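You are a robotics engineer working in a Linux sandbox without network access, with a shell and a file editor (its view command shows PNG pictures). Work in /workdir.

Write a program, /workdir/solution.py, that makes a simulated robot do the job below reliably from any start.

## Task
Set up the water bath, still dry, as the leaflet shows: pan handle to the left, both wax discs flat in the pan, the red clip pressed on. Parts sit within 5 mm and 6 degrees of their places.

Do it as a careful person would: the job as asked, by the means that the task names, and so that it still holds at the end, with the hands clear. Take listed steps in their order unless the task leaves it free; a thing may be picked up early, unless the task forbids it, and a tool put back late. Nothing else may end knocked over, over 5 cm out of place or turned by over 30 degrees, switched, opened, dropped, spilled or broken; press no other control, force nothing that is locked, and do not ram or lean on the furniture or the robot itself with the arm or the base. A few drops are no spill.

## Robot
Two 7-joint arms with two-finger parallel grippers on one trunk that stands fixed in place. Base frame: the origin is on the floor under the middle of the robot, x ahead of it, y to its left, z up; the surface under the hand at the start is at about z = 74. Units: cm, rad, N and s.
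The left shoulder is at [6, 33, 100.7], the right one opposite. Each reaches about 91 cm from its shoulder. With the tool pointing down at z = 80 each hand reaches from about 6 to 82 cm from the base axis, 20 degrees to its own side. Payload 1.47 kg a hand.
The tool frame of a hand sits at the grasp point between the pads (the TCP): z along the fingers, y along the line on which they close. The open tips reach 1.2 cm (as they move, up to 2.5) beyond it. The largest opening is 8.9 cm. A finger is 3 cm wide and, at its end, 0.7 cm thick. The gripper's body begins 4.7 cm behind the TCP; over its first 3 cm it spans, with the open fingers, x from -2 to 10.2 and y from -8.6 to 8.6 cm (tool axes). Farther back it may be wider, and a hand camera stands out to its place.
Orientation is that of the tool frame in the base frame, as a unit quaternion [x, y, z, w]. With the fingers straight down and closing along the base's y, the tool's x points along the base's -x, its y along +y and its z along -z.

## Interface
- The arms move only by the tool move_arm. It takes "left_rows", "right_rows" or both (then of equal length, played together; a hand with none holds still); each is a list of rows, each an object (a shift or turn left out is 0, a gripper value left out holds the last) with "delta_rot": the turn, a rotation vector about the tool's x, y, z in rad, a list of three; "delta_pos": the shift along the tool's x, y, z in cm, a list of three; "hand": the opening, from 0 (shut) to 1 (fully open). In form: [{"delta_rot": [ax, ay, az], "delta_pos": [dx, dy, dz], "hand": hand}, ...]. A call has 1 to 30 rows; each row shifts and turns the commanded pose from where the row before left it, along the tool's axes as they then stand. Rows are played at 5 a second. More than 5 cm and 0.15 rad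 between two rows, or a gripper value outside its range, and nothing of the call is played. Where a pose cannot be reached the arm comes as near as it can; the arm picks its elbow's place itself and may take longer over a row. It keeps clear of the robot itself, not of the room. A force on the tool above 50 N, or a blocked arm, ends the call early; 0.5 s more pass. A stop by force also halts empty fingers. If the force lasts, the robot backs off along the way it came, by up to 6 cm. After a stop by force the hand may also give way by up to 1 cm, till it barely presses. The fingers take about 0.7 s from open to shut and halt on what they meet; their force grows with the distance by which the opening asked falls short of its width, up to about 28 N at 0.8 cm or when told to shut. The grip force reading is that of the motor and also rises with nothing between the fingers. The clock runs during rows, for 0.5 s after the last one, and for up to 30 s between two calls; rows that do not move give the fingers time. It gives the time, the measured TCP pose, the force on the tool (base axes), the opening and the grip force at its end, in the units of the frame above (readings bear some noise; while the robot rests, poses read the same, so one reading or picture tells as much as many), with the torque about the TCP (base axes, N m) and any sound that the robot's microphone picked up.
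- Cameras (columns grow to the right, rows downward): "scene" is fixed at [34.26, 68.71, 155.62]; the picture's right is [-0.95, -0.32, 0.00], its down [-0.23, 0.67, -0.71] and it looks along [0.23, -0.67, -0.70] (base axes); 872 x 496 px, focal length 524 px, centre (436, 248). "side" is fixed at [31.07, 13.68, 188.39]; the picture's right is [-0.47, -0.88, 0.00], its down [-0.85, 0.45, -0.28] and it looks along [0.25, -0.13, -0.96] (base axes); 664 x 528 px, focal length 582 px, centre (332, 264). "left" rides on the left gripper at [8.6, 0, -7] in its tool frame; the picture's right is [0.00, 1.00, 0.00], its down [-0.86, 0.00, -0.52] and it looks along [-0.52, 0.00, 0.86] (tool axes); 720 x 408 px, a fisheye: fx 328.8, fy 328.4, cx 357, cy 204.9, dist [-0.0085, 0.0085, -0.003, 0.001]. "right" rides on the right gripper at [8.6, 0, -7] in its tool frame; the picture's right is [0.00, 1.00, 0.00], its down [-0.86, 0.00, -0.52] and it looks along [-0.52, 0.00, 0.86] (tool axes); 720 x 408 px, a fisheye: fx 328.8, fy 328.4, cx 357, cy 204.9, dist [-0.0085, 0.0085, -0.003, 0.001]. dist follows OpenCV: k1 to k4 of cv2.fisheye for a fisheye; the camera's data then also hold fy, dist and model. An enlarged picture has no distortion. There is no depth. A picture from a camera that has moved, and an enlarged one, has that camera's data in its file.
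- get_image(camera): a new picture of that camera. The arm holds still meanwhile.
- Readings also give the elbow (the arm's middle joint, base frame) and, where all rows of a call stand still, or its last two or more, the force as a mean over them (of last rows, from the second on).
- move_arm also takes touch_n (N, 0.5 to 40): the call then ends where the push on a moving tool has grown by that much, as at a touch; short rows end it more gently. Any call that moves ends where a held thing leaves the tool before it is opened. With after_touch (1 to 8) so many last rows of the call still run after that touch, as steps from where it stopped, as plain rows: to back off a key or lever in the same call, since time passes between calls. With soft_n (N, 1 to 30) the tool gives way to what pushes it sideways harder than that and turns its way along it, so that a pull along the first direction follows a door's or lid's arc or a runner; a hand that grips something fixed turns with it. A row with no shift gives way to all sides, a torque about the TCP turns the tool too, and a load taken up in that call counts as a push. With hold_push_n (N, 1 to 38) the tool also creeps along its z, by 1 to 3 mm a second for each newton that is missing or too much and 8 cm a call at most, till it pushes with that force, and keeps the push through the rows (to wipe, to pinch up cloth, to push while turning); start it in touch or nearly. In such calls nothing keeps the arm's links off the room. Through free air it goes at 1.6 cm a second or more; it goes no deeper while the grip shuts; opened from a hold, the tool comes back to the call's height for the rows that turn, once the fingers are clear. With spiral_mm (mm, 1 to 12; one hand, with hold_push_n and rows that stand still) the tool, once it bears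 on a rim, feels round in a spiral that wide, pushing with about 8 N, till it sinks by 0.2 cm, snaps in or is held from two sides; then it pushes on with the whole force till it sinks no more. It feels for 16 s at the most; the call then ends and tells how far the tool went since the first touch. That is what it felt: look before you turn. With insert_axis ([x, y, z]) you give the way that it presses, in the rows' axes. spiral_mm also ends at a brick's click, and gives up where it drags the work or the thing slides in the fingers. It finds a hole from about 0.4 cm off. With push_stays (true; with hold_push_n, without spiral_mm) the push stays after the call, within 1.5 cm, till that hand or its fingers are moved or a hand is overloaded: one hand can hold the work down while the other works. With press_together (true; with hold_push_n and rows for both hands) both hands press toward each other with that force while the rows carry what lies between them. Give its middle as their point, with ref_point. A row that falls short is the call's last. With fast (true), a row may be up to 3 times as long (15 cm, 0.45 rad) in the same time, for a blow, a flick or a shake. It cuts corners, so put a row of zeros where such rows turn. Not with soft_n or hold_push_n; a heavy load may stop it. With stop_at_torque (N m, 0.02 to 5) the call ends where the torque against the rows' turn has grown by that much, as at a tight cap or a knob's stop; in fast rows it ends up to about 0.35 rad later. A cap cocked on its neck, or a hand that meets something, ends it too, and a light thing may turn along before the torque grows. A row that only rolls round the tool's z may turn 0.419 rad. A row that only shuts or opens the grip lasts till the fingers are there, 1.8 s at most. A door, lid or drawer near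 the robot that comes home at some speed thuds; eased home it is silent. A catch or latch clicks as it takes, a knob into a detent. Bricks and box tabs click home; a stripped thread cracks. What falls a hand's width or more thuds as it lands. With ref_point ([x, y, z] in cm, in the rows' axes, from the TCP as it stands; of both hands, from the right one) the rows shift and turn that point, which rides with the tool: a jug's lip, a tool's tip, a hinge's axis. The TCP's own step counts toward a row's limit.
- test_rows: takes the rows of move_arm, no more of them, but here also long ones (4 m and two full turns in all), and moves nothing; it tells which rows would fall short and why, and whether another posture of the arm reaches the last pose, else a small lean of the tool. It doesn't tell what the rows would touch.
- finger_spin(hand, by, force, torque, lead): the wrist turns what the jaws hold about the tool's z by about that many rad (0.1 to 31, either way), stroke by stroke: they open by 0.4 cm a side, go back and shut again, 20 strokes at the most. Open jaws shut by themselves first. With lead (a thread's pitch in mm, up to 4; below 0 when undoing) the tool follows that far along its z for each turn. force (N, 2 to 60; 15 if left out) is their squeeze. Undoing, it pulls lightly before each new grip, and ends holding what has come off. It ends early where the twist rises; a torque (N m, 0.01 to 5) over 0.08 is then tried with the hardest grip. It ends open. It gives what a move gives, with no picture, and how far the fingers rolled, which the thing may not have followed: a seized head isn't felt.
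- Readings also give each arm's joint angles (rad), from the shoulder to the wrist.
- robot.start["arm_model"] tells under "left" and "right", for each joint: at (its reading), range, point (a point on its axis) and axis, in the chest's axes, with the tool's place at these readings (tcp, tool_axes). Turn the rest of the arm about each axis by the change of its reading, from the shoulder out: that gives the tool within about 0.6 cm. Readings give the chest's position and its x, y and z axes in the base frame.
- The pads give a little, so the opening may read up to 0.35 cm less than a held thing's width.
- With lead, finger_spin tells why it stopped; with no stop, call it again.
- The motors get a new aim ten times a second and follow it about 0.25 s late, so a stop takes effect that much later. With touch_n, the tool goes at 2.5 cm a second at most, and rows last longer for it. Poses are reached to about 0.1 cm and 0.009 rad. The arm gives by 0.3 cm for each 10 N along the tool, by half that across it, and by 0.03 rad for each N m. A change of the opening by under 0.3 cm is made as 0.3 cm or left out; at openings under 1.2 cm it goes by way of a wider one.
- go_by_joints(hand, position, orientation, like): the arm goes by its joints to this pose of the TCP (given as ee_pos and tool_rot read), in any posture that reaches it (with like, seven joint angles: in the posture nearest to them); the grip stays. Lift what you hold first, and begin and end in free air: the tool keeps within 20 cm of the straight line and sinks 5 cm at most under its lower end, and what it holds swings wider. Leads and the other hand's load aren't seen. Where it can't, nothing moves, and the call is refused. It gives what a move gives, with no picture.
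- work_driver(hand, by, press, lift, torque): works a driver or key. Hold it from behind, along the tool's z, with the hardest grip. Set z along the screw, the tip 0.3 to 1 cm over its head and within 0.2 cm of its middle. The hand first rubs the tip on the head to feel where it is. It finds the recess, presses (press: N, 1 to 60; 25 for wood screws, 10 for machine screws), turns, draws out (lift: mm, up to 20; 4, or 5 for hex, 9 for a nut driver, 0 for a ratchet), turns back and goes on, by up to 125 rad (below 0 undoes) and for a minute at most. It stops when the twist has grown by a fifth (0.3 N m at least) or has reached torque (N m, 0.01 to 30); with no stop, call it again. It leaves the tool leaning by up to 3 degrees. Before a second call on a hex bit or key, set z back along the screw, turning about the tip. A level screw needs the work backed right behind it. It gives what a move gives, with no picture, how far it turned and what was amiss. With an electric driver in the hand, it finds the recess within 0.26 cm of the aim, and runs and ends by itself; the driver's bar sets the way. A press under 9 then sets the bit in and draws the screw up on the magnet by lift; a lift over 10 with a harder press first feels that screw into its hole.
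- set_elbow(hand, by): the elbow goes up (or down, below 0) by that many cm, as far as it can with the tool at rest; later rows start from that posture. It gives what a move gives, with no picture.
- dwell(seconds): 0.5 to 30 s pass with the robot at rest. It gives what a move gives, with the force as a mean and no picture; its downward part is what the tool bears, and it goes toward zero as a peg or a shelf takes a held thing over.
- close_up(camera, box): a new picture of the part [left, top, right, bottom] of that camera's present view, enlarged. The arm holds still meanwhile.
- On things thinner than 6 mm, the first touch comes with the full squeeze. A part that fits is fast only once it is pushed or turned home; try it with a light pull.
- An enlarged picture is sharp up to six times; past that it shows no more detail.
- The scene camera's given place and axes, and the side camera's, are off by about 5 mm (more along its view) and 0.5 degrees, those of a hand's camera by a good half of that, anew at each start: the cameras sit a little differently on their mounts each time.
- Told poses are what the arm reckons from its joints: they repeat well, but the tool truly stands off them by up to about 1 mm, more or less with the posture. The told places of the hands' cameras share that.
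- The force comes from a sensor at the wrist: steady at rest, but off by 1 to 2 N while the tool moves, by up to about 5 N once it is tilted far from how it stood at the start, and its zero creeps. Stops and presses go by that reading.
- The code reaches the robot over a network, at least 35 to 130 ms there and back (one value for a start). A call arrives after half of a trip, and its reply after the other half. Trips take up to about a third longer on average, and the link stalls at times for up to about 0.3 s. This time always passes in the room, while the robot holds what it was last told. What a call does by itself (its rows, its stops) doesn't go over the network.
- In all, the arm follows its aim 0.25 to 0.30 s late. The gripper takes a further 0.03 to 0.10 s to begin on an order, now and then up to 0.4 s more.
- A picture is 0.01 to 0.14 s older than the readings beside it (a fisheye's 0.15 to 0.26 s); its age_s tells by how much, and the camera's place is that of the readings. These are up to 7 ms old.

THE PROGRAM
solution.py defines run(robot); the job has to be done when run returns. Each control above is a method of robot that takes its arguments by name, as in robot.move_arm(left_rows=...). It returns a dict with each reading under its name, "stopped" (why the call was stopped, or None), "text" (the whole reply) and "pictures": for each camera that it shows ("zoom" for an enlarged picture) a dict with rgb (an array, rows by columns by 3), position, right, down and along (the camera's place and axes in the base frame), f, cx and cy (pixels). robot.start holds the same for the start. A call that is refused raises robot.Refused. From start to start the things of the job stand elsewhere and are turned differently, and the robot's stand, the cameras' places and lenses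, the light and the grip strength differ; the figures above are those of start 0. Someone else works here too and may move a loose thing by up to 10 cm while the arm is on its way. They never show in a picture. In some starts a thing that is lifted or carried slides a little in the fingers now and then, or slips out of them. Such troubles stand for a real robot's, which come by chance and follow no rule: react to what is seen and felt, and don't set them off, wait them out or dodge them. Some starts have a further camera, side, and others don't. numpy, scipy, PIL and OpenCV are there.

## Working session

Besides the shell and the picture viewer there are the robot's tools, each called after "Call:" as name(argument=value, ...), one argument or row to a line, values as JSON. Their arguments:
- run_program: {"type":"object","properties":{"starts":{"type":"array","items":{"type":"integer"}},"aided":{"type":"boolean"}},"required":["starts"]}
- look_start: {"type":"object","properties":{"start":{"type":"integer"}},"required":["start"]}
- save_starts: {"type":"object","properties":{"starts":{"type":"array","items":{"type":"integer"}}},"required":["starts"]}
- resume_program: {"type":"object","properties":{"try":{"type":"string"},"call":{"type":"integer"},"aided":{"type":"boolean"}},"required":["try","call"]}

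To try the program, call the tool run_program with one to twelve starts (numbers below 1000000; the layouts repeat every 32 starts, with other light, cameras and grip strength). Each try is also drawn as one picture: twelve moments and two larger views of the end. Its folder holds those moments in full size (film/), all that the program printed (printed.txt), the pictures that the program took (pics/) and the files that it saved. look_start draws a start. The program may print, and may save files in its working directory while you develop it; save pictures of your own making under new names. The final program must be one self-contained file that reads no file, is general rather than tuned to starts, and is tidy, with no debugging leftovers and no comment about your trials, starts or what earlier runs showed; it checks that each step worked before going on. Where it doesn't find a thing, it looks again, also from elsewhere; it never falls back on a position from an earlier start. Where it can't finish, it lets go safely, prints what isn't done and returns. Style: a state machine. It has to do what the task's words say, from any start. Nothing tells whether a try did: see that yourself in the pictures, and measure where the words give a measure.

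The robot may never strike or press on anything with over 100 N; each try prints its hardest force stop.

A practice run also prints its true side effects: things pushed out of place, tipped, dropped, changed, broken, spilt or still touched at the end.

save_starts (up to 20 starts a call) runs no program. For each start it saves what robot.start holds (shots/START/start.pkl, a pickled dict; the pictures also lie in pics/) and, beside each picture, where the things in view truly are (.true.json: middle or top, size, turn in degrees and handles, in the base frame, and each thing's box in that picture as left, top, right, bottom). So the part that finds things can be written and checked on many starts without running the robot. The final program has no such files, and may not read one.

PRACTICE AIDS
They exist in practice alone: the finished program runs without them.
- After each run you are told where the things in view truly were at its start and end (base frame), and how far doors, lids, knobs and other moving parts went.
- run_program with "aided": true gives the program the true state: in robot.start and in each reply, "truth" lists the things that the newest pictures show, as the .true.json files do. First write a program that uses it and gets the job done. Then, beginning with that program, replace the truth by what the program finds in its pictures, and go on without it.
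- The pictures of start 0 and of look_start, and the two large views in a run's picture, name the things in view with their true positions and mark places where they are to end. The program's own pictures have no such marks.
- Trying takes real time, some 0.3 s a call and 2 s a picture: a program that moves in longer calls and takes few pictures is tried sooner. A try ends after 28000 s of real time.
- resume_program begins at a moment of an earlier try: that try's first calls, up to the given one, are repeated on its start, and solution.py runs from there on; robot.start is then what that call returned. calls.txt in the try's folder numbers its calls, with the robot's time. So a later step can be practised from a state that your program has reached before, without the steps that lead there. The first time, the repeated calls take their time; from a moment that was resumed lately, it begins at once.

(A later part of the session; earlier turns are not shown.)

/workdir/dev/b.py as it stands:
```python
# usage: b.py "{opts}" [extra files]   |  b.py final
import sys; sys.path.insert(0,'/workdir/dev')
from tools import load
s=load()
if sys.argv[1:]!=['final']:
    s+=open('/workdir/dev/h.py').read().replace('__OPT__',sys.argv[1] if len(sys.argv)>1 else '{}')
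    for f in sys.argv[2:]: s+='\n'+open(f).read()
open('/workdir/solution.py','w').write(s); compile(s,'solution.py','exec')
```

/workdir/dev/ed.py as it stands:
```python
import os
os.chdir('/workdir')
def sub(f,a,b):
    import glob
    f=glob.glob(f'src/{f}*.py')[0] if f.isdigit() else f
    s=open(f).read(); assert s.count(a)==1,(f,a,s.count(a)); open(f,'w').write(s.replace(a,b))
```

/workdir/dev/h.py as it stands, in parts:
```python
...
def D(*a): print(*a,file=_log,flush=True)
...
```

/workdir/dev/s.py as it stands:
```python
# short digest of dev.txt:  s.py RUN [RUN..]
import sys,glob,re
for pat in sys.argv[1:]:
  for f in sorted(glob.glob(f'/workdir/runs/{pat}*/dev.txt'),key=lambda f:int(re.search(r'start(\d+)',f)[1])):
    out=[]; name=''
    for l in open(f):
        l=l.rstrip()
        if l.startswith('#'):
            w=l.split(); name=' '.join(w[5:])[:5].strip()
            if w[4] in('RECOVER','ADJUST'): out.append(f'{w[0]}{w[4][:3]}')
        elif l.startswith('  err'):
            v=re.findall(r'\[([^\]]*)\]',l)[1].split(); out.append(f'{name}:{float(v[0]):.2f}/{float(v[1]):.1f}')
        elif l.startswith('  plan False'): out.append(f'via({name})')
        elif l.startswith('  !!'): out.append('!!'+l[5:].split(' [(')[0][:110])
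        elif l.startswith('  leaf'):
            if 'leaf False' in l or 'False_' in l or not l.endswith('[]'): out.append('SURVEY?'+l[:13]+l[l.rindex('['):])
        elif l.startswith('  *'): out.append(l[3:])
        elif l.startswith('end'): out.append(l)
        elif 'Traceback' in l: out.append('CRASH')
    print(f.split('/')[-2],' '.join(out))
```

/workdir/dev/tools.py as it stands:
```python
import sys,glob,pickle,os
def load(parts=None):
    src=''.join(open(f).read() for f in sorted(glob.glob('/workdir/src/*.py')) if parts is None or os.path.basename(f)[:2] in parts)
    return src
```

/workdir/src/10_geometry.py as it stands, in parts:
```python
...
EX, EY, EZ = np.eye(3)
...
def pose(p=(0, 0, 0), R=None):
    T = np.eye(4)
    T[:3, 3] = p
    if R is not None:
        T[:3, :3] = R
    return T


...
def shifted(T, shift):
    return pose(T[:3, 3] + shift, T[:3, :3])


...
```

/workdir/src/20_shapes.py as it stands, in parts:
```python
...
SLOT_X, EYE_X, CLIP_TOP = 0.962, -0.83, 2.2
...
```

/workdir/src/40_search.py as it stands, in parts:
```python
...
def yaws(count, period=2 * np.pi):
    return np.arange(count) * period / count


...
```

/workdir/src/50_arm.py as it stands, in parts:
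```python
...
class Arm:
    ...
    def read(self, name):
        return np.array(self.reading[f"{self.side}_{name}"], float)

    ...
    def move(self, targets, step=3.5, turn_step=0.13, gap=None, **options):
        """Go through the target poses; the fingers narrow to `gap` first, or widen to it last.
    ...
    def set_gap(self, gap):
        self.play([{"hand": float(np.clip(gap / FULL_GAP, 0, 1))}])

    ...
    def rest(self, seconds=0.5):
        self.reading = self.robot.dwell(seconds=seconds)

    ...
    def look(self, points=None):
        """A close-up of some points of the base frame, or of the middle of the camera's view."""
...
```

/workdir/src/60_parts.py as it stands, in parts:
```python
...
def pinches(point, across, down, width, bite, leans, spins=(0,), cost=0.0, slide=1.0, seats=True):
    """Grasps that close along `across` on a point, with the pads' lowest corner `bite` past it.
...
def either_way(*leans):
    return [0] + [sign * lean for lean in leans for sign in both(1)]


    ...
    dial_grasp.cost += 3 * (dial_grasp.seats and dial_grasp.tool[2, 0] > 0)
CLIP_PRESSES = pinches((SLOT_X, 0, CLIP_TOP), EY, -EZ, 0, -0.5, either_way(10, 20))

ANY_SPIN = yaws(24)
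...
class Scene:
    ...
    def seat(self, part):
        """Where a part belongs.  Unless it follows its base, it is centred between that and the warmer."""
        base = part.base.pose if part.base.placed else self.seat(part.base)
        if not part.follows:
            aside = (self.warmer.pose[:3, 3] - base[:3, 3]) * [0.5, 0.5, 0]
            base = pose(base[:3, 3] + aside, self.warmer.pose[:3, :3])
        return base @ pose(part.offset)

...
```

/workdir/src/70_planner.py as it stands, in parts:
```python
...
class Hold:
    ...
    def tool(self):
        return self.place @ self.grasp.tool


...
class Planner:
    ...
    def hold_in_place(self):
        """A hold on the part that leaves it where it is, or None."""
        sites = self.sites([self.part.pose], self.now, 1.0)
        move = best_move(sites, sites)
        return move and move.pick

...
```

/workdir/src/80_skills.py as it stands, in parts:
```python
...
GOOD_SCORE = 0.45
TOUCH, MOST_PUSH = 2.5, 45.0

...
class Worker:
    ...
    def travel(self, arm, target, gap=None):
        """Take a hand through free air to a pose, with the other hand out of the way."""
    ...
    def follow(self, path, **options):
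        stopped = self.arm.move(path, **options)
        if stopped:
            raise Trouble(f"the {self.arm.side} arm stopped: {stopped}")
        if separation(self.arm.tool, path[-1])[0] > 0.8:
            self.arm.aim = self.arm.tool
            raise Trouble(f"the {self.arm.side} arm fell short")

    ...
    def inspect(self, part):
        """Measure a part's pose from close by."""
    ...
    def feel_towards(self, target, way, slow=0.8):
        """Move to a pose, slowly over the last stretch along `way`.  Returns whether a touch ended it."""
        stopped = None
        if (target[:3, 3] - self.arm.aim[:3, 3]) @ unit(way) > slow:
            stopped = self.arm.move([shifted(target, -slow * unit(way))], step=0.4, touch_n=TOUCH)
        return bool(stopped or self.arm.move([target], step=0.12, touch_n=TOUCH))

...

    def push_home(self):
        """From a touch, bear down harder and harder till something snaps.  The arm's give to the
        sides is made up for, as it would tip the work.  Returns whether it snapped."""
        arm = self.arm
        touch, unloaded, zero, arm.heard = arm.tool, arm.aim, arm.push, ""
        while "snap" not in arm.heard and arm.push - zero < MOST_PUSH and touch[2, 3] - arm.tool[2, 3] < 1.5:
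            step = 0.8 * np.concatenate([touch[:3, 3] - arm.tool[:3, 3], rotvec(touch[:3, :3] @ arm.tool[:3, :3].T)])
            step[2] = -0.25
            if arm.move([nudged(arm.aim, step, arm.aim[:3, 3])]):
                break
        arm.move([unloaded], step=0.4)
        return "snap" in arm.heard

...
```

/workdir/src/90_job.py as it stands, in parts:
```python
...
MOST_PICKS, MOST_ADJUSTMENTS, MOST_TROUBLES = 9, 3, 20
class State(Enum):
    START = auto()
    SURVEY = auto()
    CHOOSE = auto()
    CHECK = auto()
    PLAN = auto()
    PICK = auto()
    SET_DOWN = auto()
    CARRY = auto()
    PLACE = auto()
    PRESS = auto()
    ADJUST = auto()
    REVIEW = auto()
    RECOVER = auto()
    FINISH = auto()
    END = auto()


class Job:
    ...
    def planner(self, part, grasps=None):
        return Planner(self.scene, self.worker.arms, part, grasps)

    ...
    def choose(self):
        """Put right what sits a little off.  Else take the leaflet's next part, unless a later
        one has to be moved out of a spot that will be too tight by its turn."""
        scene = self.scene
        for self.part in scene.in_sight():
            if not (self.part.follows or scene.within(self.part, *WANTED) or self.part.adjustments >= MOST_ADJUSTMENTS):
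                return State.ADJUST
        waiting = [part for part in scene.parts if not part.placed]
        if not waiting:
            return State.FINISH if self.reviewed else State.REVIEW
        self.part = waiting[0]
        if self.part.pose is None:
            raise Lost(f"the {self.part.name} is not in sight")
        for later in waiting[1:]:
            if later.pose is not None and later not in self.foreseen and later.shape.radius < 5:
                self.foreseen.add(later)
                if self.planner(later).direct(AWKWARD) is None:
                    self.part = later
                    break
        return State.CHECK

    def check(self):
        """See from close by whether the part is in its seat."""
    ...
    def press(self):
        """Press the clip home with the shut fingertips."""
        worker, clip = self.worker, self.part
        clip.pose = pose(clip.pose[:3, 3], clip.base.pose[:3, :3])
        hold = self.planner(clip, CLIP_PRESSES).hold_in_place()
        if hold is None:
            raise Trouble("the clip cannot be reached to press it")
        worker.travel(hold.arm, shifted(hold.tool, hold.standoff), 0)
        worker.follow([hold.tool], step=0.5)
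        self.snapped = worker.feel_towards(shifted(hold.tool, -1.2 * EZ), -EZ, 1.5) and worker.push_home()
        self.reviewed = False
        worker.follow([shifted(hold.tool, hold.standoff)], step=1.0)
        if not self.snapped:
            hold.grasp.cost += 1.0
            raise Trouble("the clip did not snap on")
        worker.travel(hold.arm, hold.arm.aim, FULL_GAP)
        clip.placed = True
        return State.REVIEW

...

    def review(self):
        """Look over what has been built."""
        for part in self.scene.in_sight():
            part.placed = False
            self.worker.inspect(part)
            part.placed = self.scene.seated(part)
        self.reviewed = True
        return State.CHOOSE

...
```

```bash
cd /workdir; python3 dev/s.py 030
```

```text
030_start0 via(clip) !!Trouble('the left arm stopped: stopped in row 5 (left hand): the held thing left the tool; the commanded pose  #77REC pot:0.10/0.4 trive:0.19/0.1 colla:0.11/0.1 pan:0.10/0.5 lower:0.27/0.0 #272ADJ upper:0.61/0.0 #306ADJ clip:0.14/0.1 therm:0.21/0.0  FINAL pot:0.13/0.4 tri:0.20/0.1 col:0.11/0.1 pan:0.18/0.1 low:0.31/0.0 upp:0.68/0.0 cli:0.22/0.3 the:0.21/0.0 end #463 t838 w769
030_start1 via(upper) via(clip) !!Lost('the fingers missed the clip') #79REC pot:0.19/1.2 trive:0.36/0.9 #174ADJ colla:0.21/0.9 pan:0.47/1.4 #268ADJ #291ADJ #291ADJ #314ADJ lower:0.09/0.9 upper:0.26/0.9 #404ADJ clip:0.20/2.8 !!Trouble('the clip did not snap on') #490REC SURVEY?  leaf True c['clip'] !!Lost('the clip is not in sight') #550REC SURVEY?  leaf True c['clip'] !!Lost('the clip is not in sight')  FINAL pot:0.22/1.0 tri:0.21/2.4 col:0.41/1.2 pan:0.24/4.3 low:0.07/0.9 upp:0.29/0.9 cli:NO the:NO end #613 t1098 w1012
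030_start2 !!ValueError('operands could not be broadcast together with shapes (437,60) (437,0) (437,60) ') CRASH end #29 t36 w27
030_start3 via(therm) pot:0.19/0.1 trive:0.15/0.4 colla:0.26/0.1 #162ADJ pan:0.15/0.6 !!Lost('the lower wax disc is not where it was') #228REC lower:0.07/0.0 upper:0.74/0.0 #329ADJ clip:0.06/3.1 therm:0.11/0.0  FINAL pot:0.21/0.1 tri:0.20/0.4 col:0.07/0.4 pan:0.14/1.2 low:0.08/0.0 upp:0.66/0.0 cli:0.10/0.1 the:0.13/0.0 end #499 t923 w817
```

```bash
cd /workdir; for s in 0 1 3; do echo == $s; awk '/CHECK lower/{p=1} /CHECK clip/{if(q)p=0} /upper/{if(p)q=1} p' runs/030_start$s/dev.txt | grep -v '^#' | cut -c1-170 | grep -v glance | head -24; done
```

```text
== 0
  #245 inspect lower wax disc 0.81 [0.84 0.79] 230 d [ 0.01 -0.07  0.02 -0.    0.    0.  ] at [62.17 10.33 75.33] tilt 0.0 hd 0.0
  plan True 1.1 l w5.18 g6.8 c0.4 sl8 at[62.01 10.49 78.09] cam-45 -> l w5.18 g5.9 c0.6 sl8 at[62.78 -6.91 93.61] cam-45
  #257 measure_grip lower wax disc 0.81 [0.81] 114 d [-0.09 -0.02  0.13 -0.55 -0.44 -0.08] at [61.09 11.35 85.74] tilt 0.3 hd 0.0
  #260 measure_grip lower wax disc 0.79 [0.79] 118 d [ 0.    0.   -0.01  0.03  0.03  0.  ] at [62.97 -7.08 94.19] tilt 0.2 hd 0.0
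  #272 inspect lower wax disc 0.88 [0.84 0.91] 229 d [-0.03  0.13  0.06  0.14 -0.11 -0.  ] at [62.83 -6.84 83.55] tilt 0.0 hd 0.0
  err [-0.23 -0.12  0.06] [0.27 0.  ]
  #278 inspect upper wax disc 0.76 [0.77 0.76] 254 d [ 0.01 -0.04  0.11 -0.   -0.   -0.  ] at [49.17 10.47 75.41] tilt 0.0 hd -0.0
  plan True 0.3 r w5.18 g6.8 c0.0 sl0 at[49.17 10.47 78.01] cam112 -> r w5.18 g5.9 c0.3 sl0 at[62.95 -7.07 93.43] cam-22
  #290 measure_grip upper wax disc 0.86 [0.86] 116 d [ 0.08 -0.02 -0.08 -0.63 -0.14 -0.  ] at [49.18 10.35 79.83] tilt 0.6 hd 0.2
  #294 measure_grip upper wax disc 0.78 [0.78] 114 d [-0.01  0.    0.02  0.21 -0.06 -0.  ] at [62.93 -7.14 93.96] tilt 0.4 hd -134.8
  #306 inspect upper wax disc 0.84 [0.87 0.8 ] 248 d [-0.12 -0.57 -0.02 -0.05 -0.06 -0.  ] at [62.73 -7.68 85.07] tilt 0.0 hd -134.8
  err [ 0.58 -0.2  -0.02] [0.61 0.  ]
== 1
  #344 inspect lower wax disc 0.77 [0.78 0.75] 249 d [ 0.07  0.05  0.05 -0.   -0.   -0.  ] at [55.75 24.77 75.36] tilt 0.0 hd -0.0
  plan True 0.4 l w5.18 g6.8 c0.0 sl0 at[55.75 24.77 77.96] cam90 -> l w5.18 g5.9 c0.4 sl1 at[63.07  7.78 93.49] cam-30
  #355 measure_grip lower wax disc 0.82 [0.82] 118 d [-0.1   0.   -0.36  0.08  0.04  0.  ] at [55.8  24.79 79.8 ] tilt 0.3 hd -0.1
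  #359 measure_grip lower wax disc 0.77 [0.77] 118 d [ 0.    0.   -0.01  0.04 -0.06  0.  ] at [63.02  7.69 94.21] tilt 0.9 hd -120.0
   #364 move_arm stop:  ['heard: thud'] [0.4 0.4 0.3]
  #372 inspect lower wax disc 0.78 [0.78 0.78] 248 d [ 0.07 -0.02  0.06 -0.12  0.85 -0.01] at [63.11  7.75 83.6 ] tilt 0.0 hd -120.1
  err [0.06 0.01 0.06] [0.09 0.92]
  #378 inspect upper wax disc 0.74 [0.82 0.65] 250 d [ 0.06  0.09  0.12 -0.   -0.   -0.  ] at [66.09 27.72 75.43] tilt 0.0 hd -179.2
  plan True 0.3 l w5.18 g6.8 c0.0 sl4 at[66.19 27.76 78.12] cam23 -> l w5.18 g5.9 c0.3 sl3 at[63.14  7.74 93.58] cam-22
  #388 measure_grip upper wax disc 0.87 [0.87] 113 d [-0.04  0.   -0.66  0.08  0.02 -0.01] at [66.57 27.81 82.79] tilt 0.2 hd -179.4
  #391 measure_grip upper wax disc 0.75 [0.75] 113 d [-0.    0.    0.   -0.02  0.04  0.  ] at [63.08  7.78 94.51] tilt 0.8 hd 135.0
  #404 inspect upper wax disc 0.82 [0.8  0.85] 247 d [-0.04 -0.29  0.06 -0.3   0.71 -0.01] at [63.06  7.55 85.2 ] tilt 0.0 hd 135.0
  err [ 0.25 -0.02  0.06] [0.26 0.92]
== 3
  #225 inspect lower wax disc 0.8 [0.88 0.73] 232 d [-0.01  0.02 -0.2  -0.    0.    0.  ] at [52.3  16.77 75.28] tilt 0.0 hd -179.9
  plan True 0.3 l w5.18 g6.8 c0.0 sl0 at[52.3  16.77 77.88] cam-90 -> l w5.18 g5.9 c0.3 sl0 at[62.92  3.03 93.42] cam45
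  !! Lost('the lower wax disc is not where it was') [(array([ 0.18,  0.28,  0.16,  2.14, -0.06,  0.73, -1.19]), array([52.3 , 16.77, 82.38]))]
  leaf True cal [(np.True_, array([ 0.12, -0.01,  0.16, -0.01, -0.17, -0.06])), (np.True_, array([ 0.  , -0.07, -0.21,  0.27,  0.08, -0.05]))] []
  #256 inspect collar 0.84 [0.87 0.81] 336 d [ 0.01 -0.09  0.09 -0.   -0.    0.2 ] at [62.8   3.   86.39] tilt 0.0 hd 89.8
  #263 inspect pan 0.67 [0.65 0.7 ] 827 d [ 0.01 -0.   -0.05  0.   -0.   -0.04] at [62.93  3.08 83.08] tilt 0.0 hd -90.6
  #271 inspect lower wax disc 0.77 [0.76 0.78] 252 d [ 0.08  0.   -0.09  0.   -0.   -0.  ] at [72.06 16.84 75.29] tilt 0.0 hd 0.0
  plan True 0.3 l w5.18 g6.8 c0.0 sl4 at[71.98 16.92 77.98] cam-45 -> l w5.18 g5.9 c0.3 sl4 at[62.85  2.95 93.46] cam45
  #282 measure_grip lower wax disc 0.84 [0.84] 118 d [ 0.06  0.01 -0.07  0.15  0.25  0.01] at [71.5  17.41 85.68] tilt 0.4 hd -0.0
  #285 measure_grip lower wax disc 0.75 [0.75] 118 d [ 0.    0.   -0.    0.03 -0.05  0.  ] at [62.91  2.98 93.68] tilt 0.2 hd 90.2
  #297 inspect lower wax disc 0.89 [0.87 0.91] 247 d [ 0.08  0.06 -0.05 -0.2   0.02 -0.  ] at [62.99  2.95 83.38] tilt 0.0 hd 90.2
  err [-0.01  0.05 -0.05] [0.07 0.  ]
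  #303 inspect upper wax disc 0.79 [0.75 0.83] 254 d [ 0.01  0.01 -0.05 -0.   -0.   -0.  ] at [51.69 26.64 75.33] tilt 0.0 hd -0.0
  plan True 0.3 l w5.18 g6.8 c0.1 sl0 at[51.69 26.64 77.93] cam-23 -> l w5.18 g5.9 c0.3 sl0 at[62.94  2.95 93.37] cam22
  #313 measure_grip upper wax disc 0.81 [0.81] 115 d [ 0.06  0.01 -0.2   0.37 -0.53  0.  ] at [51.58 26.6  79.69] tilt 0.6 hd 0.1
  #316 measure_grip upper wax disc 0.8 [0.8] 115 d [-0.01  0.    0.01  0.02  0.04 -0.  ] at [62.9   2.85 93.78] tilt 0.1 hd 45.2
  #329 inspect upper wax disc 0.87 [0.87 0.87] 245 d [ 0.19 -0.63 -0.03 -0.05 -0.03 -0.  ] at [63.1   2.24 84.99] tilt 0.0 hd 45.3
  err [ 0.72  0.18 -0.03] [0.74 0.  ]
```

```bash
cd /workdir; ls runs/030_start3/s*.pkl | tr '\n' ' ' | sed 's#runs/030_start3/##g'; echo; sed -n '/#313/,/#329 insp/p' runs/030_start3/dev.txt | cut -c1-150; awk '$1>=316 && $1<=324' runs/030_start3/joints.txt | cut -d' ' -f1-5,20-24; cat dev/x2.py | head -40
```

```text
s000_START.pkl s002_SURVEY.pkl s035_CHECK.pkl s035_CHOOSE.pkl s035_REVIEW.pkl s042_PICK.pkl s042_PLAN.pkl s055_SET_DOWN.pkl s060_CHECK.pkl s060_CHOOSE.pkl s066_PICK.pkl s066_PLAN.pkl s077_CARRY.pkl s083_PLACE.pkl s087_CHECK.pkl s093_CHECK.pkl s093_CHOOSE.pkl s099_PICK.pkl s099_PLAN.pkl s109_CARRY.pkl s115_PLACE.pkl s119_CHECK.pkl s126_CHECK.pkl s126_CHOOSE.pkl s135_PICK.pkl s135_PLAN.pkl s145_CARRY.pkl s151_PLACE.pkl s155_CHECK.pkl s162_ADJUST.pkl s162_CHOOSE.pkl s173_REVIEW.pkl s181_CHECK.pkl s181_CHOOSE.pkl s190_PICK.pkl s190_PLAN.pkl s200_CARRY.pkl s206_PLACE.pkl s211_CHECK.pkl s217_CHECK.pkl s217_CHOOSE.pkl s225_PICK.pkl s225_PLAN.pkl s228_RECOVER.pkl s229_SURVEY.pkl s248_REVIEW.pkl s263_CHECK.pkl s263_CHOOSE.pkl s271_PICK.pkl s271_PLAN.pkl s282_CARRY.pkl s288_PLACE.pkl s291_CHECK.pkl s297_CHECK.pkl s297_CHOOSE.pkl s303_PICK.pkl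 s303_PLAN.pkl s313_CARRY.pkl s319_PLACE.pkl s322_CHECK.pkl s329_ADJUST.pkl s329_CHECK.pkl s329_CHOOSE.pkl s343_PICK.pkl s343_PLAN.pkl s354_CARRY.pkl s362_PLACE.pkl s372_CHECK.pkl s379_PRESS.pkl s399_REVIEW.pkl s427_CHECK.pkl s427_CHOOSE.pkl s435_PICK.pkl s435_PLAN.pkl s446_CARRY.pkl s452_PLACE.pkl s463_CHECK.pkl s472_CHOOSE.pkl s472_REVIEW.pkl s497_CHOOSE.pkl s497_FINISH.pkl 
  #313 measure_grip upper wax disc 0.81 [0.81] 115 d [ 0.06  0.01 -0.2   0.37 -0.53  0.  ] at [51.58 26.6  79.69] tilt 0.6 hd 0.1
#313 t608 w505 cpu69 CARRY upper wax disc
  #316 measure_grip upper wax disc 0.8 [0.8] 115 d [-0.01  0.    0.01  0.02  0.04 -0.  ] at [62.9   2.85 93.78] tilt 0.1 hd 45.2
  #318 glance pan 0.67 [0.67] 308 d [-0.02  0.01 -0.   -0.   -0.   -0.  ] at [62.93  2.93 83.08] tilt 0.0 hd -90.6
#319 t616 w514 cpu69 PLACE upper wax disc
#322 t625 w520 cpu69 CHECK upper wax disc
  #329 inspect upper wax disc 0.87 [0.87 0.87] 245 d [ 0.19 -0.63 -0.03 -0.05 -0.03 -0.  ] at [63.1   2.24 84.99] tilt 0.0 hd 45.3
319 left 62.99 2.8 96.61 5.22 -0.6 0.0 -0.5
320 left 62.97 2.87 93.73 5.22 -0.6 -0.2 -0.4
321 left 62.97 2.87 93.76 5.88 -0.6 -0.3 -0.1
322 left 62.94 2.87 98.26 5.88 -0.5 -0.5 -0.5
323 left 62.44 2.64 100.47 8.88 -0.3 -0.3 -0.5
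def experiment(job):
    w=job.worker; a=w.arm; sc=job.scene; part=job.part; S=sc.seat(part); T=job.put.tool
    def rep(t):
        D('  *',t,'rel',a.tool[:3,3]-T[:3,3],'F',a.read('contact_force'),(a.reading['stopped'] or '')[:20])
    def pic(n):
        v=a.look(apply(S,box_corners(both(1.5),both(1.5),(-2,1)))); cv2.imwrite(f'p{n}.jpg',v.rgb[:,:,::-1])
    for k,(dx,dy) in enumerate([(0,0),(0,-.12),(0,-.5),(0,-.38),(0,-.25),(-.1,-.25),(.1,-.25)]):
        a.move([shifted(T,(dx,dy,7.4))],step=.3)
        st=a.move([shifted(T,(dx,dy,6.0))],step=0.1,touch_n=2.5); rep((dx,dy)); pic(k)
        a.move([shifted(a.aim,(T[2,3]+7.4-a.aim[2,3])*EZ)],step=.3)
    a.move([shifted(T,(0,0,7.4))],step=.3)
    for F in (5,8,12):
        st=a.move([shifted(T,(0,0,5.5))],step=0.1,touch_n=F); rep(F); pic(F+10)
        if not st: break
    w.measure_grip(); w.glance(sc.clip)
```

```bash
cd /workdir; python3 - <<'E'
import cv2,glob,numpy as np
fs=['v316_meas_upper','v297_insp_lower','v329_insp_upper']
ims=[cv2.imread(f'runs/030_start3/{f}.jpg') for f in fs]
a=np.hstack([ims[0],ims[1]]); b=np.hstack([cv2.imread(glob.glob('runs/030_start3/v318*.jpg')[0]),ims[2]])
cv2.imwrite('tmp/a.png',np.vstack([a,b]))
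E
```

```text
(no output)
```

View /workdir/tmp/a.png

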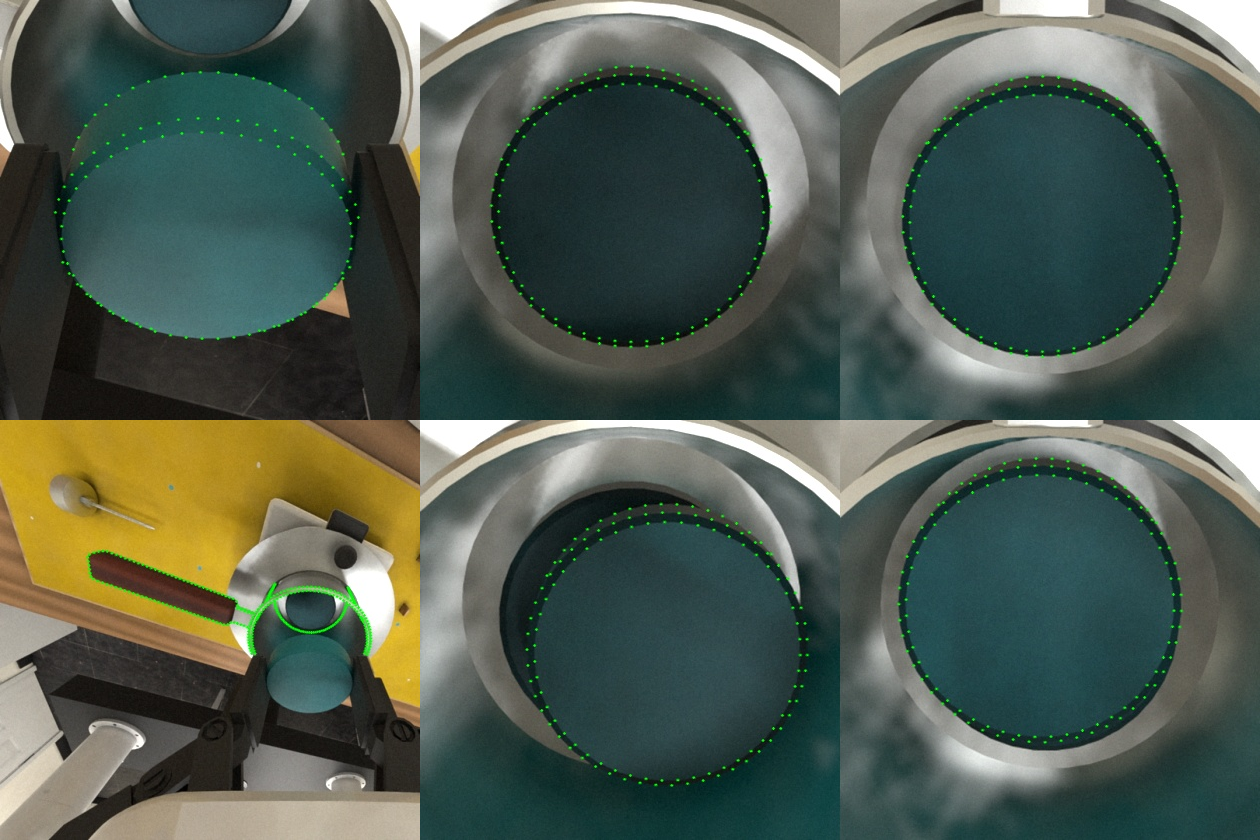

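```bash
cd /workdir; cat > dev/x3.py <<'E'
def experiment(job):
    w=job.worker; a=w.arm; sc=job.scene; part=job.part; T=job.put.tool; P=sc.pan.pose.copy()
    def rep(t):
        D('  *',t,'rel',a.tool[:3,3]-T[:3,3],'gap',a.gap,'F',a.read('contact_force'),'grip',a.read('grip_force'),(a.reading['stopped'] or '')[:20])
    a.move([T],step=.4); rep('rim')
    for d in (1,2,3,3.5,4,4.5):
        st=a.move([shifted(T,-d*EZ)],step=.15,touch_n=2.5); rep(d)
        if st: break
    a.move([shifted(a.aim,.15*EZ)])
    v=a.look(); cv2.imwrite('p0.jpg',v.rgb[:,:,::-1])
    for g in (5.22,5.4,5.55,5.7):
        a.set_gap(g); a.rest(); rep(('g',g))
        v=a.look(); cv2.imwrite(f'p{int(g*10)}.jpg',v.rgb[:,:,::-1])
    a.set_gap(4.5)
    part.pose=sc.seat(part); w.held=None
    a.move([shifted(T,4*EZ)],step=.5)
    w.inspect(part); w.inspect(sc.pan)
E
python3 dev/b.py "{'resume':'/workdir/runs/030_start3/s319_PLACE.pkl'}" dev/x3.py
```

```text
(no output)
```

Call:
resume_program(
  try="030_start3",
  call=319,
)

```text
start 3: the program ran to its end; ended at 666 s after 39 calls; force stops 0; side effects: none; picture: runs/031_start3/film.png
truly, at the start (base frame, cm): enamel pot middle [75.9, 37.0, 78.3], turned -147.0 degrees; trivet middle [50.0, 41.1, 76.1], turned 138.0 degrees; steam collar middle [69.2, -33.6, 76.7], turned -180.0 degrees; melting pan middle [49.4, -25.5, 80.4], turned 17.0 degrees; wax disc middle [52.3, 16.8, 76.1], turned -63.0 degrees; wax disc middle [72.1, 16.9, 76.1], turned -61.0 degrees; dial thermometer middle [48.8, 0.2, 77.2], turned 91.0 degrees; thermometer clip middle [54.8, -7.9, 76.4], turned 7.0 degrees; wax warmer middle [62.4, 3.0, 78.2], turned -90.0 degrees; yellow work board middle [62.0, 3.0, 76.9], turned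 -90.0 degrees
truly, at the end (base frame, cm): enamel pot middle [63.0, 3.1, 84.1], turned 90.0 degrees; trivet middle [61.6, 3.8, 82.3], turned 150.0 degrees; steam collar middle [62.9, 2.9, 87.8], turned -90.0 degrees; melting pan middle [63.0, 7.8, 88.2], turned -91.0 degrees; wax disc middle [63.4, 3.6, 85.9], turned -15.0 degrees; wax disc middle [63.0, 3.0, 84.3], turned 35.0 degrees; dial thermometer middle [61.9, 27.2, 77.2], turned 180.0 degrees; thermometer clip middle [54.8, -7.9, 76.4], turned 7.0 degrees; wax warmer middle [62.4, 3.0, 78.2], turned -90.0 degrees; yellow work board middle [62.0, 3.0, 76.9], turned -90.0 degrees; water bath leaflet middle [91.7, -0.3, 87.3], turned -95.0 degrees
```

```bash
cd /workdir; cat runs/031*/dev.txt | cut -c1-190
```

```text
  * rim rel [-0.04 -0.09  0.1 ] gap 5.22 F [-0.6 -0.1 -0.3] grip 24.4 
  * 1 rel [-0.06 -0.08 -0.87] gap 5.22 F [-0.5 -0.2 -0.3] grip 24.6 
  * 2 rel [-0.05 -0.07 -1.82] gap 5.22 F [-0.7  0.   0.4] grip 24.7 
   #323 move_arm stop: stopped in row 4 (left hand): touch [] [-0.4  0.  -0.1]
  * 3 rel [-0.02 -0.08 -1.93] gap 5.22 F [-0.4  0.  -0.1] grip 24.7 stopped in row 4 (le
  * ('g', 5.22) rel [-0.06 -0.06 -1.77] gap 5.33 F [-0.5 -0.3 -0.3] grip 0.2 
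  * ('g', 5.4) rel [-0.06 -0.06 -1.77] gap 5.33 F [-0.5 -0.2 -0.7] grip 0.0 
  * ('g', 5.55) rel [-0.06 -0.06 -1.77] gap 5.33 F [-0.7 -0.3 -0.8] grip 0.0 
  * ('g', 5.7) rel [-0.06 -0.06 -1.78] gap 5.48 F [-0.6 -0.3 -0.7] grip 0.0 
   #345 move_arm stop:  ['heard: thud'] [-0.2 -0.2 -0.5]
  #351 inspect upper wax disc 0.83 [0.9  0.76] 247 d [ 0.44  0.55 -0.02  0.    0.   -0.  ] at [63.37  3.5  85.  ] tilt 0.0 hd -90.0
  #358 inspect pan 0.7 [0.66 0.74] 853 d [-0.01 -0.03 -0.05 -0.    0.   -0.07] at [62.91  2.91 83.03] tilt 0.0 hd -90.7
end #358 t666 w71
```

```bash
cd /workdir; python3 - <<'E'
import cv2,glob,numpy as np
ims=[cv2.resize(cv2.imread(f'runs/031_start3/{f}.jpg'),(600,600)) for f in ('p0','p52','p57')]
cv2.imwrite('tmp/a.png',np.hstack(ims))
E
```

```text
(no output)
```

View /workdir/tmp/a.png

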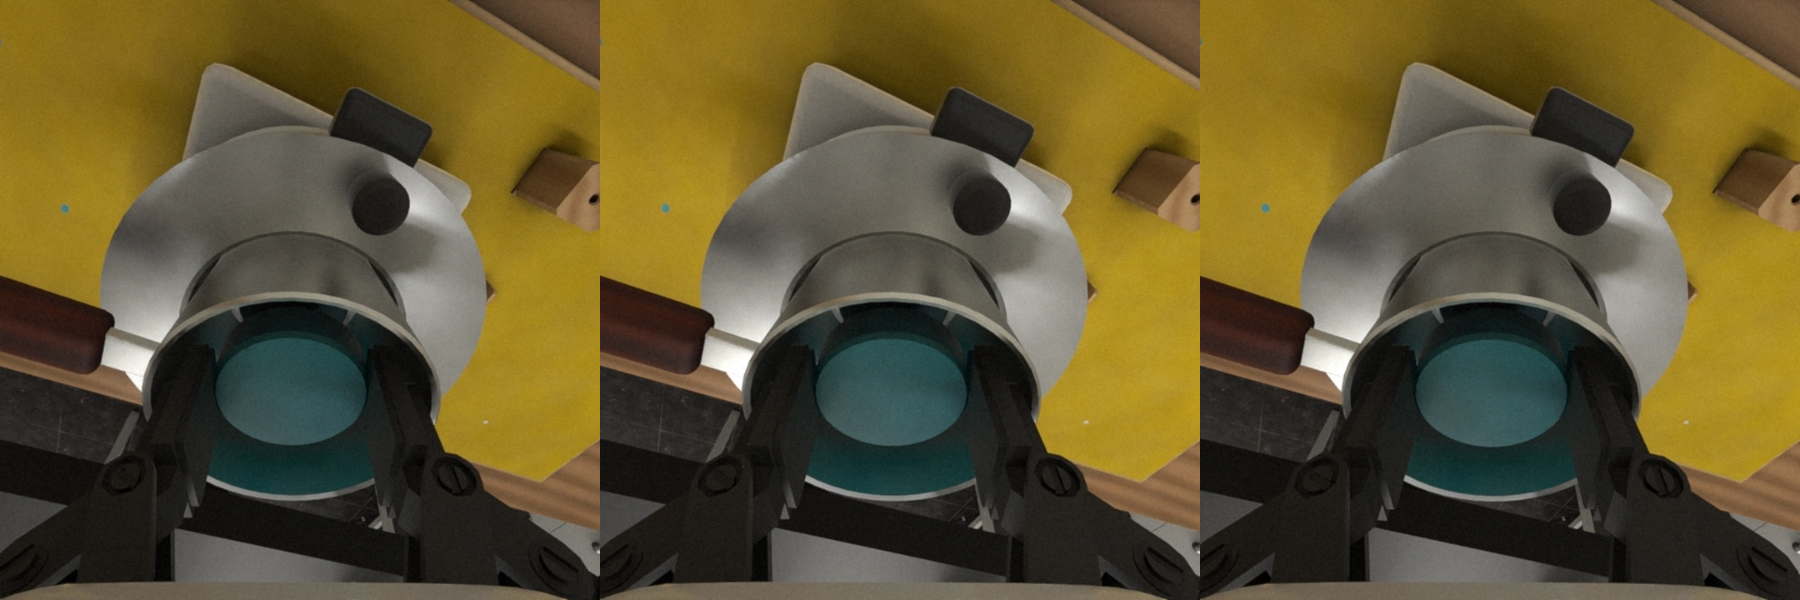

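```bash
cd /workdir; python3 - <<'E'
import sys; sys.path.insert(0,'dev')
from ed import sub
sub('60','''CLIP_PRESSES = pinches((SLOT_X, 0, CLIP_TOP), EY, -EZ, 0, -0.5, either_way(10, 20))
''','''CLIP_TOUCHES = pinches((SLOT_X, 0, CLIP_TOP), EY, -EZ, 0, -0.5, either_way(10, 20))
DISC_TOUCHES = pinches((0, 0, 1.6), EY, -EZ, 0, -0.5, either_way(5), yaws(12, np.pi), slide=0)
''')
sub('80','''    def push_home(self):''','''    def touch(self, hold):
        """Set the shut fingertips on a part.  Returns whether they met it."""
        self.travel(hold.arm, shifted(hold.tool, hold.standoff), 0)
        self.follow([hold.tool], step=0.5)
        return self.feel_towards(shifted(hold.tool, -1.2 * EZ), -EZ, 1.5)

    def leave(self, hold):
        """Draw the shut fingertips back from a touch."""
        self.follow([shifted(self.arm.aim, 0.8 * EZ), hold.tool, shifted(hold.tool, hold.standoff)], step=1.0)

    def push_home(self):''')
sub('90','''        hold = self.planner(clip, CLIP_PRESSES).hold_in_place()''','''        hold = self.planner(clip, CLIP_TOUCHES).hold_in_place()''')
sub('90','''        worker.travel(hold.arm, shifted(hold.tool, hold.standoff), 0)
        worker.follow([hold.tool], step=0.5)
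        self.snapped = worker.feel_towards(shifted(hold.tool, -1.2 * EZ), -EZ, 1.5) and worker.push_home()
        self.reviewed = False
        worker.follow([shifted(hold.tool, hold.standoff)], step=1.0)
''','''        self.snapped, self.reviewed = worker.touch(hold) and worker.push_home(), False
        worker.leave(hold)
''')
sub('90','''    def review(self):''','''    def nudge(self):
        """Slide a wax disc to the middle of the pan with the shut fingertips."""
        worker, disc = self.worker, self.part
        hold = self.planner(disc, DISC_TOUCHES).hold_in_place()
        disc.adjustments += 1 if hold else MOST_ADJUSTMENTS
        if hold is None:
            return State.CHOOSE
        self.reviewed = False
        if worker.touch(hold):
            shift = (self.scene.seat(disc) - disc.pose)[:3, 3] * [1, 1, 0]
            start = worker.arm.aim
            worker.arm.move([start] * 3 + [shifted(start, shift)], step=0.06, hold_push_n=DRAG)
            worker.arm.aim, disc.pose = worker.arm.tool, shifted(disc.pose, shift)
        worker.leave(hold)
        return State.CHECK

    def review(self):''')
sub('90','''    ADJUST = auto()
''','''    ADJUST = auto()
    NUDGE = auto()
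''')
sub('90','''                return State.ADJUST
''','''                return State.NUDGE if self.part in scene.discs else State.ADJUST
''')
sub('80','TOUCH, MOST_PUSH = 2.5, 45.0','TOUCH, DRAG, MOST_PUSH = 2.5, 2.5, 45.0')
sub('dev/s.py',"('RECOVER','ADJUST')","('RECOVER','ADJUST','NUDGE')")
E
cat > dev/x3.py <<'E'
def experiment(job):
    job.nudge(); job.check(); w=job.worker
    w.inspect(job.scene.pan)
E
python3 dev/b.py "{'resume':'/workdir/runs/030_start3/s329_ADJUST.pkl'}" dev/x3.py
```

```text
(no output)
```

Call:
resume_program(
  try="030_start3",
  call=329,
)

```text
start 3: the program ran to its end; ended at 673 s after 18 calls; force stops 0; side effects: none; picture: runs/032_start3/film.png
truly, at the start (base frame, cm): enamel pot middle [75.9, 37.0, 78.3], turned -147.0 degrees; trivet middle [50.0, 41.1, 76.1], turned 138.0 degrees; steam collar middle [69.2, -33.6, 76.7], turned -180.0 degrees; melting pan middle [49.4, -25.5, 80.4], turned 17.0 degrees; wax disc middle [52.3, 16.8, 76.1], turned -63.0 degrees; wax disc middle [72.1, 16.9, 76.1], turned -61.0 degrees; dial thermometer middle [48.8, 0.2, 77.2], turned 91.0 degrees; thermometer clip middle [54.8, -7.9, 76.4], turned 7.0 degrees; wax warmer middle [62.4, 3.0, 78.2], turned -90.0 degrees; yellow work board middle [62.0, 3.0, 76.9], turned -90.0 degrees
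truly, at the end (base frame, cm): enamel pot middle [63.0, 3.1, 84.1], turned 90.0 degrees; trivet middle [61.6, 3.8, 82.3], turned 150.0 degrees; steam collar middle [62.9, 3.0, 87.8], turned -90.0 degrees; melting pan middle [63.0, 7.8, 88.2], turned -91.0 degrees; wax disc middle [62.9, 3.1, 85.9], turned -22.0 degrees; wax disc middle [62.9, 3.6, 84.3], turned 35.0 degrees; dial thermometer middle [61.9, 27.2, 77.2], turned 180.0 degrees; thermometer clip middle [54.8, -7.9, 76.4], turned 7.0 degrees; wax warmer middle [62.4, 3.0, 78.2], turned -90.0 degrees; yellow work board middle [62.0, 3.0, 76.9], turned -90.0 degrees; water bath leaflet middle [91.7, -0.3, 87.3], turned -95.0 degrees
```

```bash
cd /workdir; cat runs/032*/dev.txt | cut -c1-190; cut -d' ' -f1-5,20-24 runs/032*/joints.txt
```

```text
#329 t0 w0 cpu0 NUDGE upper wax disc
   #333 move_arm stop: stopped in row 10 (left hand): touch [] [-0.3 -0.3  0.6]
#335 t653 w26 cpu1 CHECK upper wax disc
  #341 inspect upper wax disc 0.85 [0.87 0.82] 246 d [-0.02  0.07  0.06 -0.   -0.   -0.  ] at [62.91  3.02 85.06] tilt 0.0 hd 45.3
  err [-0.07 -0.02  0.03] [0.08 0.  ]
  #347 inspect pan 0.71 [0.69 0.74] 858 d [ 0.    0.   -0.06 -0.    0.   -0.18] at [62.93  2.94 83.01] tilt 0.0 hd -90.8
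end #347 t673 w42
330 left 63.06 2.23 98.66 0.0 -0.6 0.1 -0.1
332 left 63.09 2.16 89.76 0.0 -0.3 -0.1 -0.3
333 left 63.07 2.14 89.05 0.0 -0.3 -0.3 0.6
334 left 62.89 2.89 89.03 0.0 0.0 -1.5 2.4
335 left 63.07 2.26 98.33 0.0 -0.3 -0.1 -0.2
336 left 62.93 3.45 100.03 8.7 -0.5 0.3 -1.0
339 left 62.53 2.76 100.09 8.88 -0.2 -0.7 -0.2
342 left 63.6 7.79 107.01 8.88 -0.3 -0.2 -0.7
345 left 57.41 4.57 105.94 8.88 -0.7 -0.2 -0.2
```

```bash
cd /workdir; cat > dev/x3.py <<'E'
def experiment(job):
    w=job.worker; disc=job.part; sc=job.scene
    def truth():
        a=w.arm; a.look(); t=[x for x in ROBOT.truth if x['name'] in('wax disc','melting pan')]
        return np.array([x['centre'][:2] for x in sorted(t,key=lambda x:x['centre'][2])])
    disc.pose=sc.seat(disc)
    hold=job.planner(disc,DISC_TOUCHES).hold_in_place(); a=hold.arm
    w.travel(a,shifted(hold.tool,hold.standoff),0); last=truth(); D(last.ravel())
    s=1
    for N,step in ((1,.06),(1,.7),(2.5,.7),(8,.7),(8,.06),(0,.7),(0,.06),(-1,.7)):
        w.touch(hold); start=a.aim; shift=np.array([0,.6*s,0]); s=-s
        if N>0:
            a.move([start]*6,hold_push_n=N); a.aim=start=pose(np.r_[start[:2,3],a.tool[2,3]-.03*N],start[:3,:3]) if 0 else a.aim
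            f0=a.read('contact_force'); a.move([shifted(start,shift)],step=step,hold_push_n=N)
        else:
            if N<0: a.move([shifted(start,.03*EZ)]); start=a.aim
            a.rest(); f0=a.read('contact_force'); a.move([shifted(start,shift)],step=step)
        f=a.read('contact_force'); a.aim=a.tool; w.leave(hold); t=truth()
        D('  *',N,step,f0,f,'moved',(t-last).ravel(),'now',t.ravel()); last=t
E
python3 dev/b.py "{'resume':'/workdir/runs/030_start3/s329_ADJUST.pkl'}" dev/x3.py
```

```text
(no output)
```

Call:
resume_program(
  try="030_start3",
  call=329,
  aided=true,
)

```text
start 3: the program ran to its end; ended at 696 s after 44 calls; force stops 0; side effects: none; picture: runs/033_start3/film.png
truly, at the start (base frame, cm): enamel pot middle [75.9, 37.0, 78.3], turned -147.0 degrees; trivet middle [50.0, 41.1, 76.1], turned 138.0 degrees; steam collar middle [69.2, -33.6, 76.7], turned -180.0 degrees; melting pan middle [49.4, -25.5, 80.4], turned 17.0 degrees; wax disc middle [52.3, 16.8, 76.1], turned -63.0 degrees; wax disc middle [72.1, 16.9, 76.1], turned -61.0 degrees; dial thermometer middle [48.8, 0.2, 77.2], turned 91.0 degrees; thermometer clip middle [54.8, -7.9, 76.4], turned 7.0 degrees; wax warmer middle [62.4, 3.0, 78.2], turned -90.0 degrees; yellow work board middle [62.0, 3.0, 76.9], turned -90.0 degrees
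truly, at the end (base frame, cm): enamel pot middle [63.0, 3.1, 84.1], turned 90.0 degrees; trivet middle [61.6, 3.8, 82.3], turned 150.0 degrees; steam collar middle [62.9, 2.9, 87.8], turned -90.0 degrees; melting pan middle [63.1, 7.8, 88.2], turned -91.0 degrees; wax disc middle [63.3, 2.9, 85.9], turned -22.0 degrees; wax disc middle [63.4, 3.3, 84.3], turned 34.0 degrees; dial thermometer middle [61.9, 27.2, 77.2], turned 180.0 degrees; thermometer clip middle [54.8, -7.9, 76.4], turned 7.0 degrees; wax warmer middle [62.4, 3.0, 78.2], turned -90.0 degrees; yellow work board middle [62.0, 3.0, 76.9], turned -90.0 degrees; water bath leaflet middle [91.7, -0.3, 87.3], turned -95.0 degrees
s() else JOB.run(state))
          ~~~~~~~~~~^^^^^
  File "solution.py", line 2206, in experiment
    w.touch(hold); start=a.aim; shift=np.array([0,.6*s,0]); s=-s
    ~~~~~~~^^^^^^
  File "solution.py", line 1771, in touch
    self.travel(hold.arm, shifted(hold.tool, hold.standoff), 0)
    ~~~~~~~~~~~^^^^^^^^^^^^^^^^^^^^^^^^^^^^^^^^^^^^^^^^^^^^^^^^
  File "solution.py", line 1580, in travel
    self.follow(path, gap=gap)
    ~~~~~~~~~~~^^^^^^^^^^^^^^^
  File "solution.py", line 1590, in follow
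    raise Trouble(f"the {self.arm.side} arm fell short")
<run_path>.Trouble: the left arm fell short
```

```bash
cd /workdir; grep -v move_arm runs/033*/dev.txt | cut -c1-190
```

```text
[63.   3.  63.1  2.3 63.   7.8]
  * 1 0.06 [-0.7 -0.1  2.3] [-0.4 -1.1  1.9] moved [0.  0.  0.  0.5 0.  0. ] now [63.   3.  63.1  2.8 63.   7.8]
  * 1 0.7 [-0.2 -0.1  2. ] [-0.7 -0.4  0.9] moved [ 0.1  0.   0.  -0.5  0.   0. ] now [63.1  3.  63.1  2.3 63.   7.8]
  * 2.5 0.7 [-1.1  0.2  2.7] [-0.6 -1.1  2.7] moved [0.  0.5 0.  0.5 0.  0. ] now [63.1  3.5 63.1  2.8 63.   7.8]
  * 8 0.7 [-1.8  0.4  7.5] [-1.1  2.4  7.3] moved [ 0.2 -0.4  0.1 -0.4  0.   0. ] now [63.3  3.1 63.2  2.4 63.   7.8]
  * 8 0.06 [-2.4  0.5  7.3] [-1.5 -2.8  8. ] moved [0.1 0.2 0.1 0.5 0.1 0. ] now [63.4  3.3 63.3  2.9 63.1  7.8]
Traceback (most recent call last):
  File "solution.py", line 2192, in run
    try: (experiment(JOB) if 'experiment' in globals() else JOB.run(state))
          ~~~~~~~~~~^^^^^
  File "solution.py", line 2206, in experiment
    w.touch(hold); start=a.aim; shift=np.array([0,.6*s,0]); s=-s
    ~~~~~~~^^^^^^
  File "solution.py", line 1771, in touch
    self.travel(hold.arm, shifted(hold.tool, hold.standoff), 0)
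    ~~~~~~~~~~~^^^^^^^^^^^^^^^^^^^^^^^^^^^^^^^^^^^^^^^^^^^^^^^^
  File "solution.py", line 1580, in travel
    self.follow(path, gap=gap)
    ~~~~~~~~~~~^^^^^^^^^^^^^^^
  File "solution.py", line 1590, in follow
    raise Trouble(f"the {self.arm.side} arm fell short")
<run_path>.Trouble: the left arm fell short

end #373 t696 w105
```

```bash
cd /workdir; tail -12 runs/033*/joints.txt | cut -d' ' -f1-5,10-16,20-24; tail -8 runs/033*/calls.txt | cut -c1-250
```

```text
358 left 62.92 3.06 89.3 0.574 0.668 -0.129 1.314 0.087 1.164 2.007 0.0 -0.4 0.0 -0.1
359 left 62.94 3.06 89.05 0.574 0.672 -0.129 1.318 0.087 1.159 2.007 0.0 -0.5 -0.1 0.5
360 left 63.0 3.02 89.03 0.574 0.67 -0.131 1.319 0.087 1.152 2.007 0.0 -1.8 0.4 7.5
361 left 63.1 2.6 89.03 0.579 0.682 -0.131 1.302 0.086 1.159 2.018 0.0 -1.1 2.4 7.3
362 left 62.7 2.79 90.83 0.576 0.66 -0.129 1.285 0.089 1.208 2.014 0.0 -0.9 -0.2 -0.4
365 left 62.7 2.77 90.81 0.576 0.66 -0.129 1.285 0.089 1.208 2.014 0.0 -0.9 -0.3 -0.6
366 left 62.74 2.78 89.04 0.578 0.672 -0.129 1.314 0.091 1.162 2.012 0.0 -1.1 0.2 2.6
367 left 62.76 2.76 89.05 0.576 0.675 -0.129 1.309 0.093 1.166 2.012 0.0 -0.8 -0.1 0.4
368 left 62.81 2.75 89.05 0.578 0.672 -0.129 1.316 0.091 1.157 2.012 0.0 -2.4 0.5 7.3
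369 left 62.85 2.99 89.03 0.572 0.665 -0.127 1.328 0.094 1.148 2.002 0.0 -1.5 -2.8 8.0
370 left 62.85 3.33 90.84 0.569 0.66 -0.131 1.283 0.091 1.215 2.0 0.0 -0.6 -0.5 -0.1
373 left 62.83 3.32 90.79 0.569 0.661 -0.131 1.283 0.091 1.215 2.0 0.0 -0.4 -0.3 -0.4
366 686.4 s move_arm
367 687.8 s move_arm
368 689.6 s move_arm
369 692.5 s move_arm
370 694.0 s move_arm
371 695.1 s dwell
372 695.2 s close_up
373 696.2 s move_arm
```

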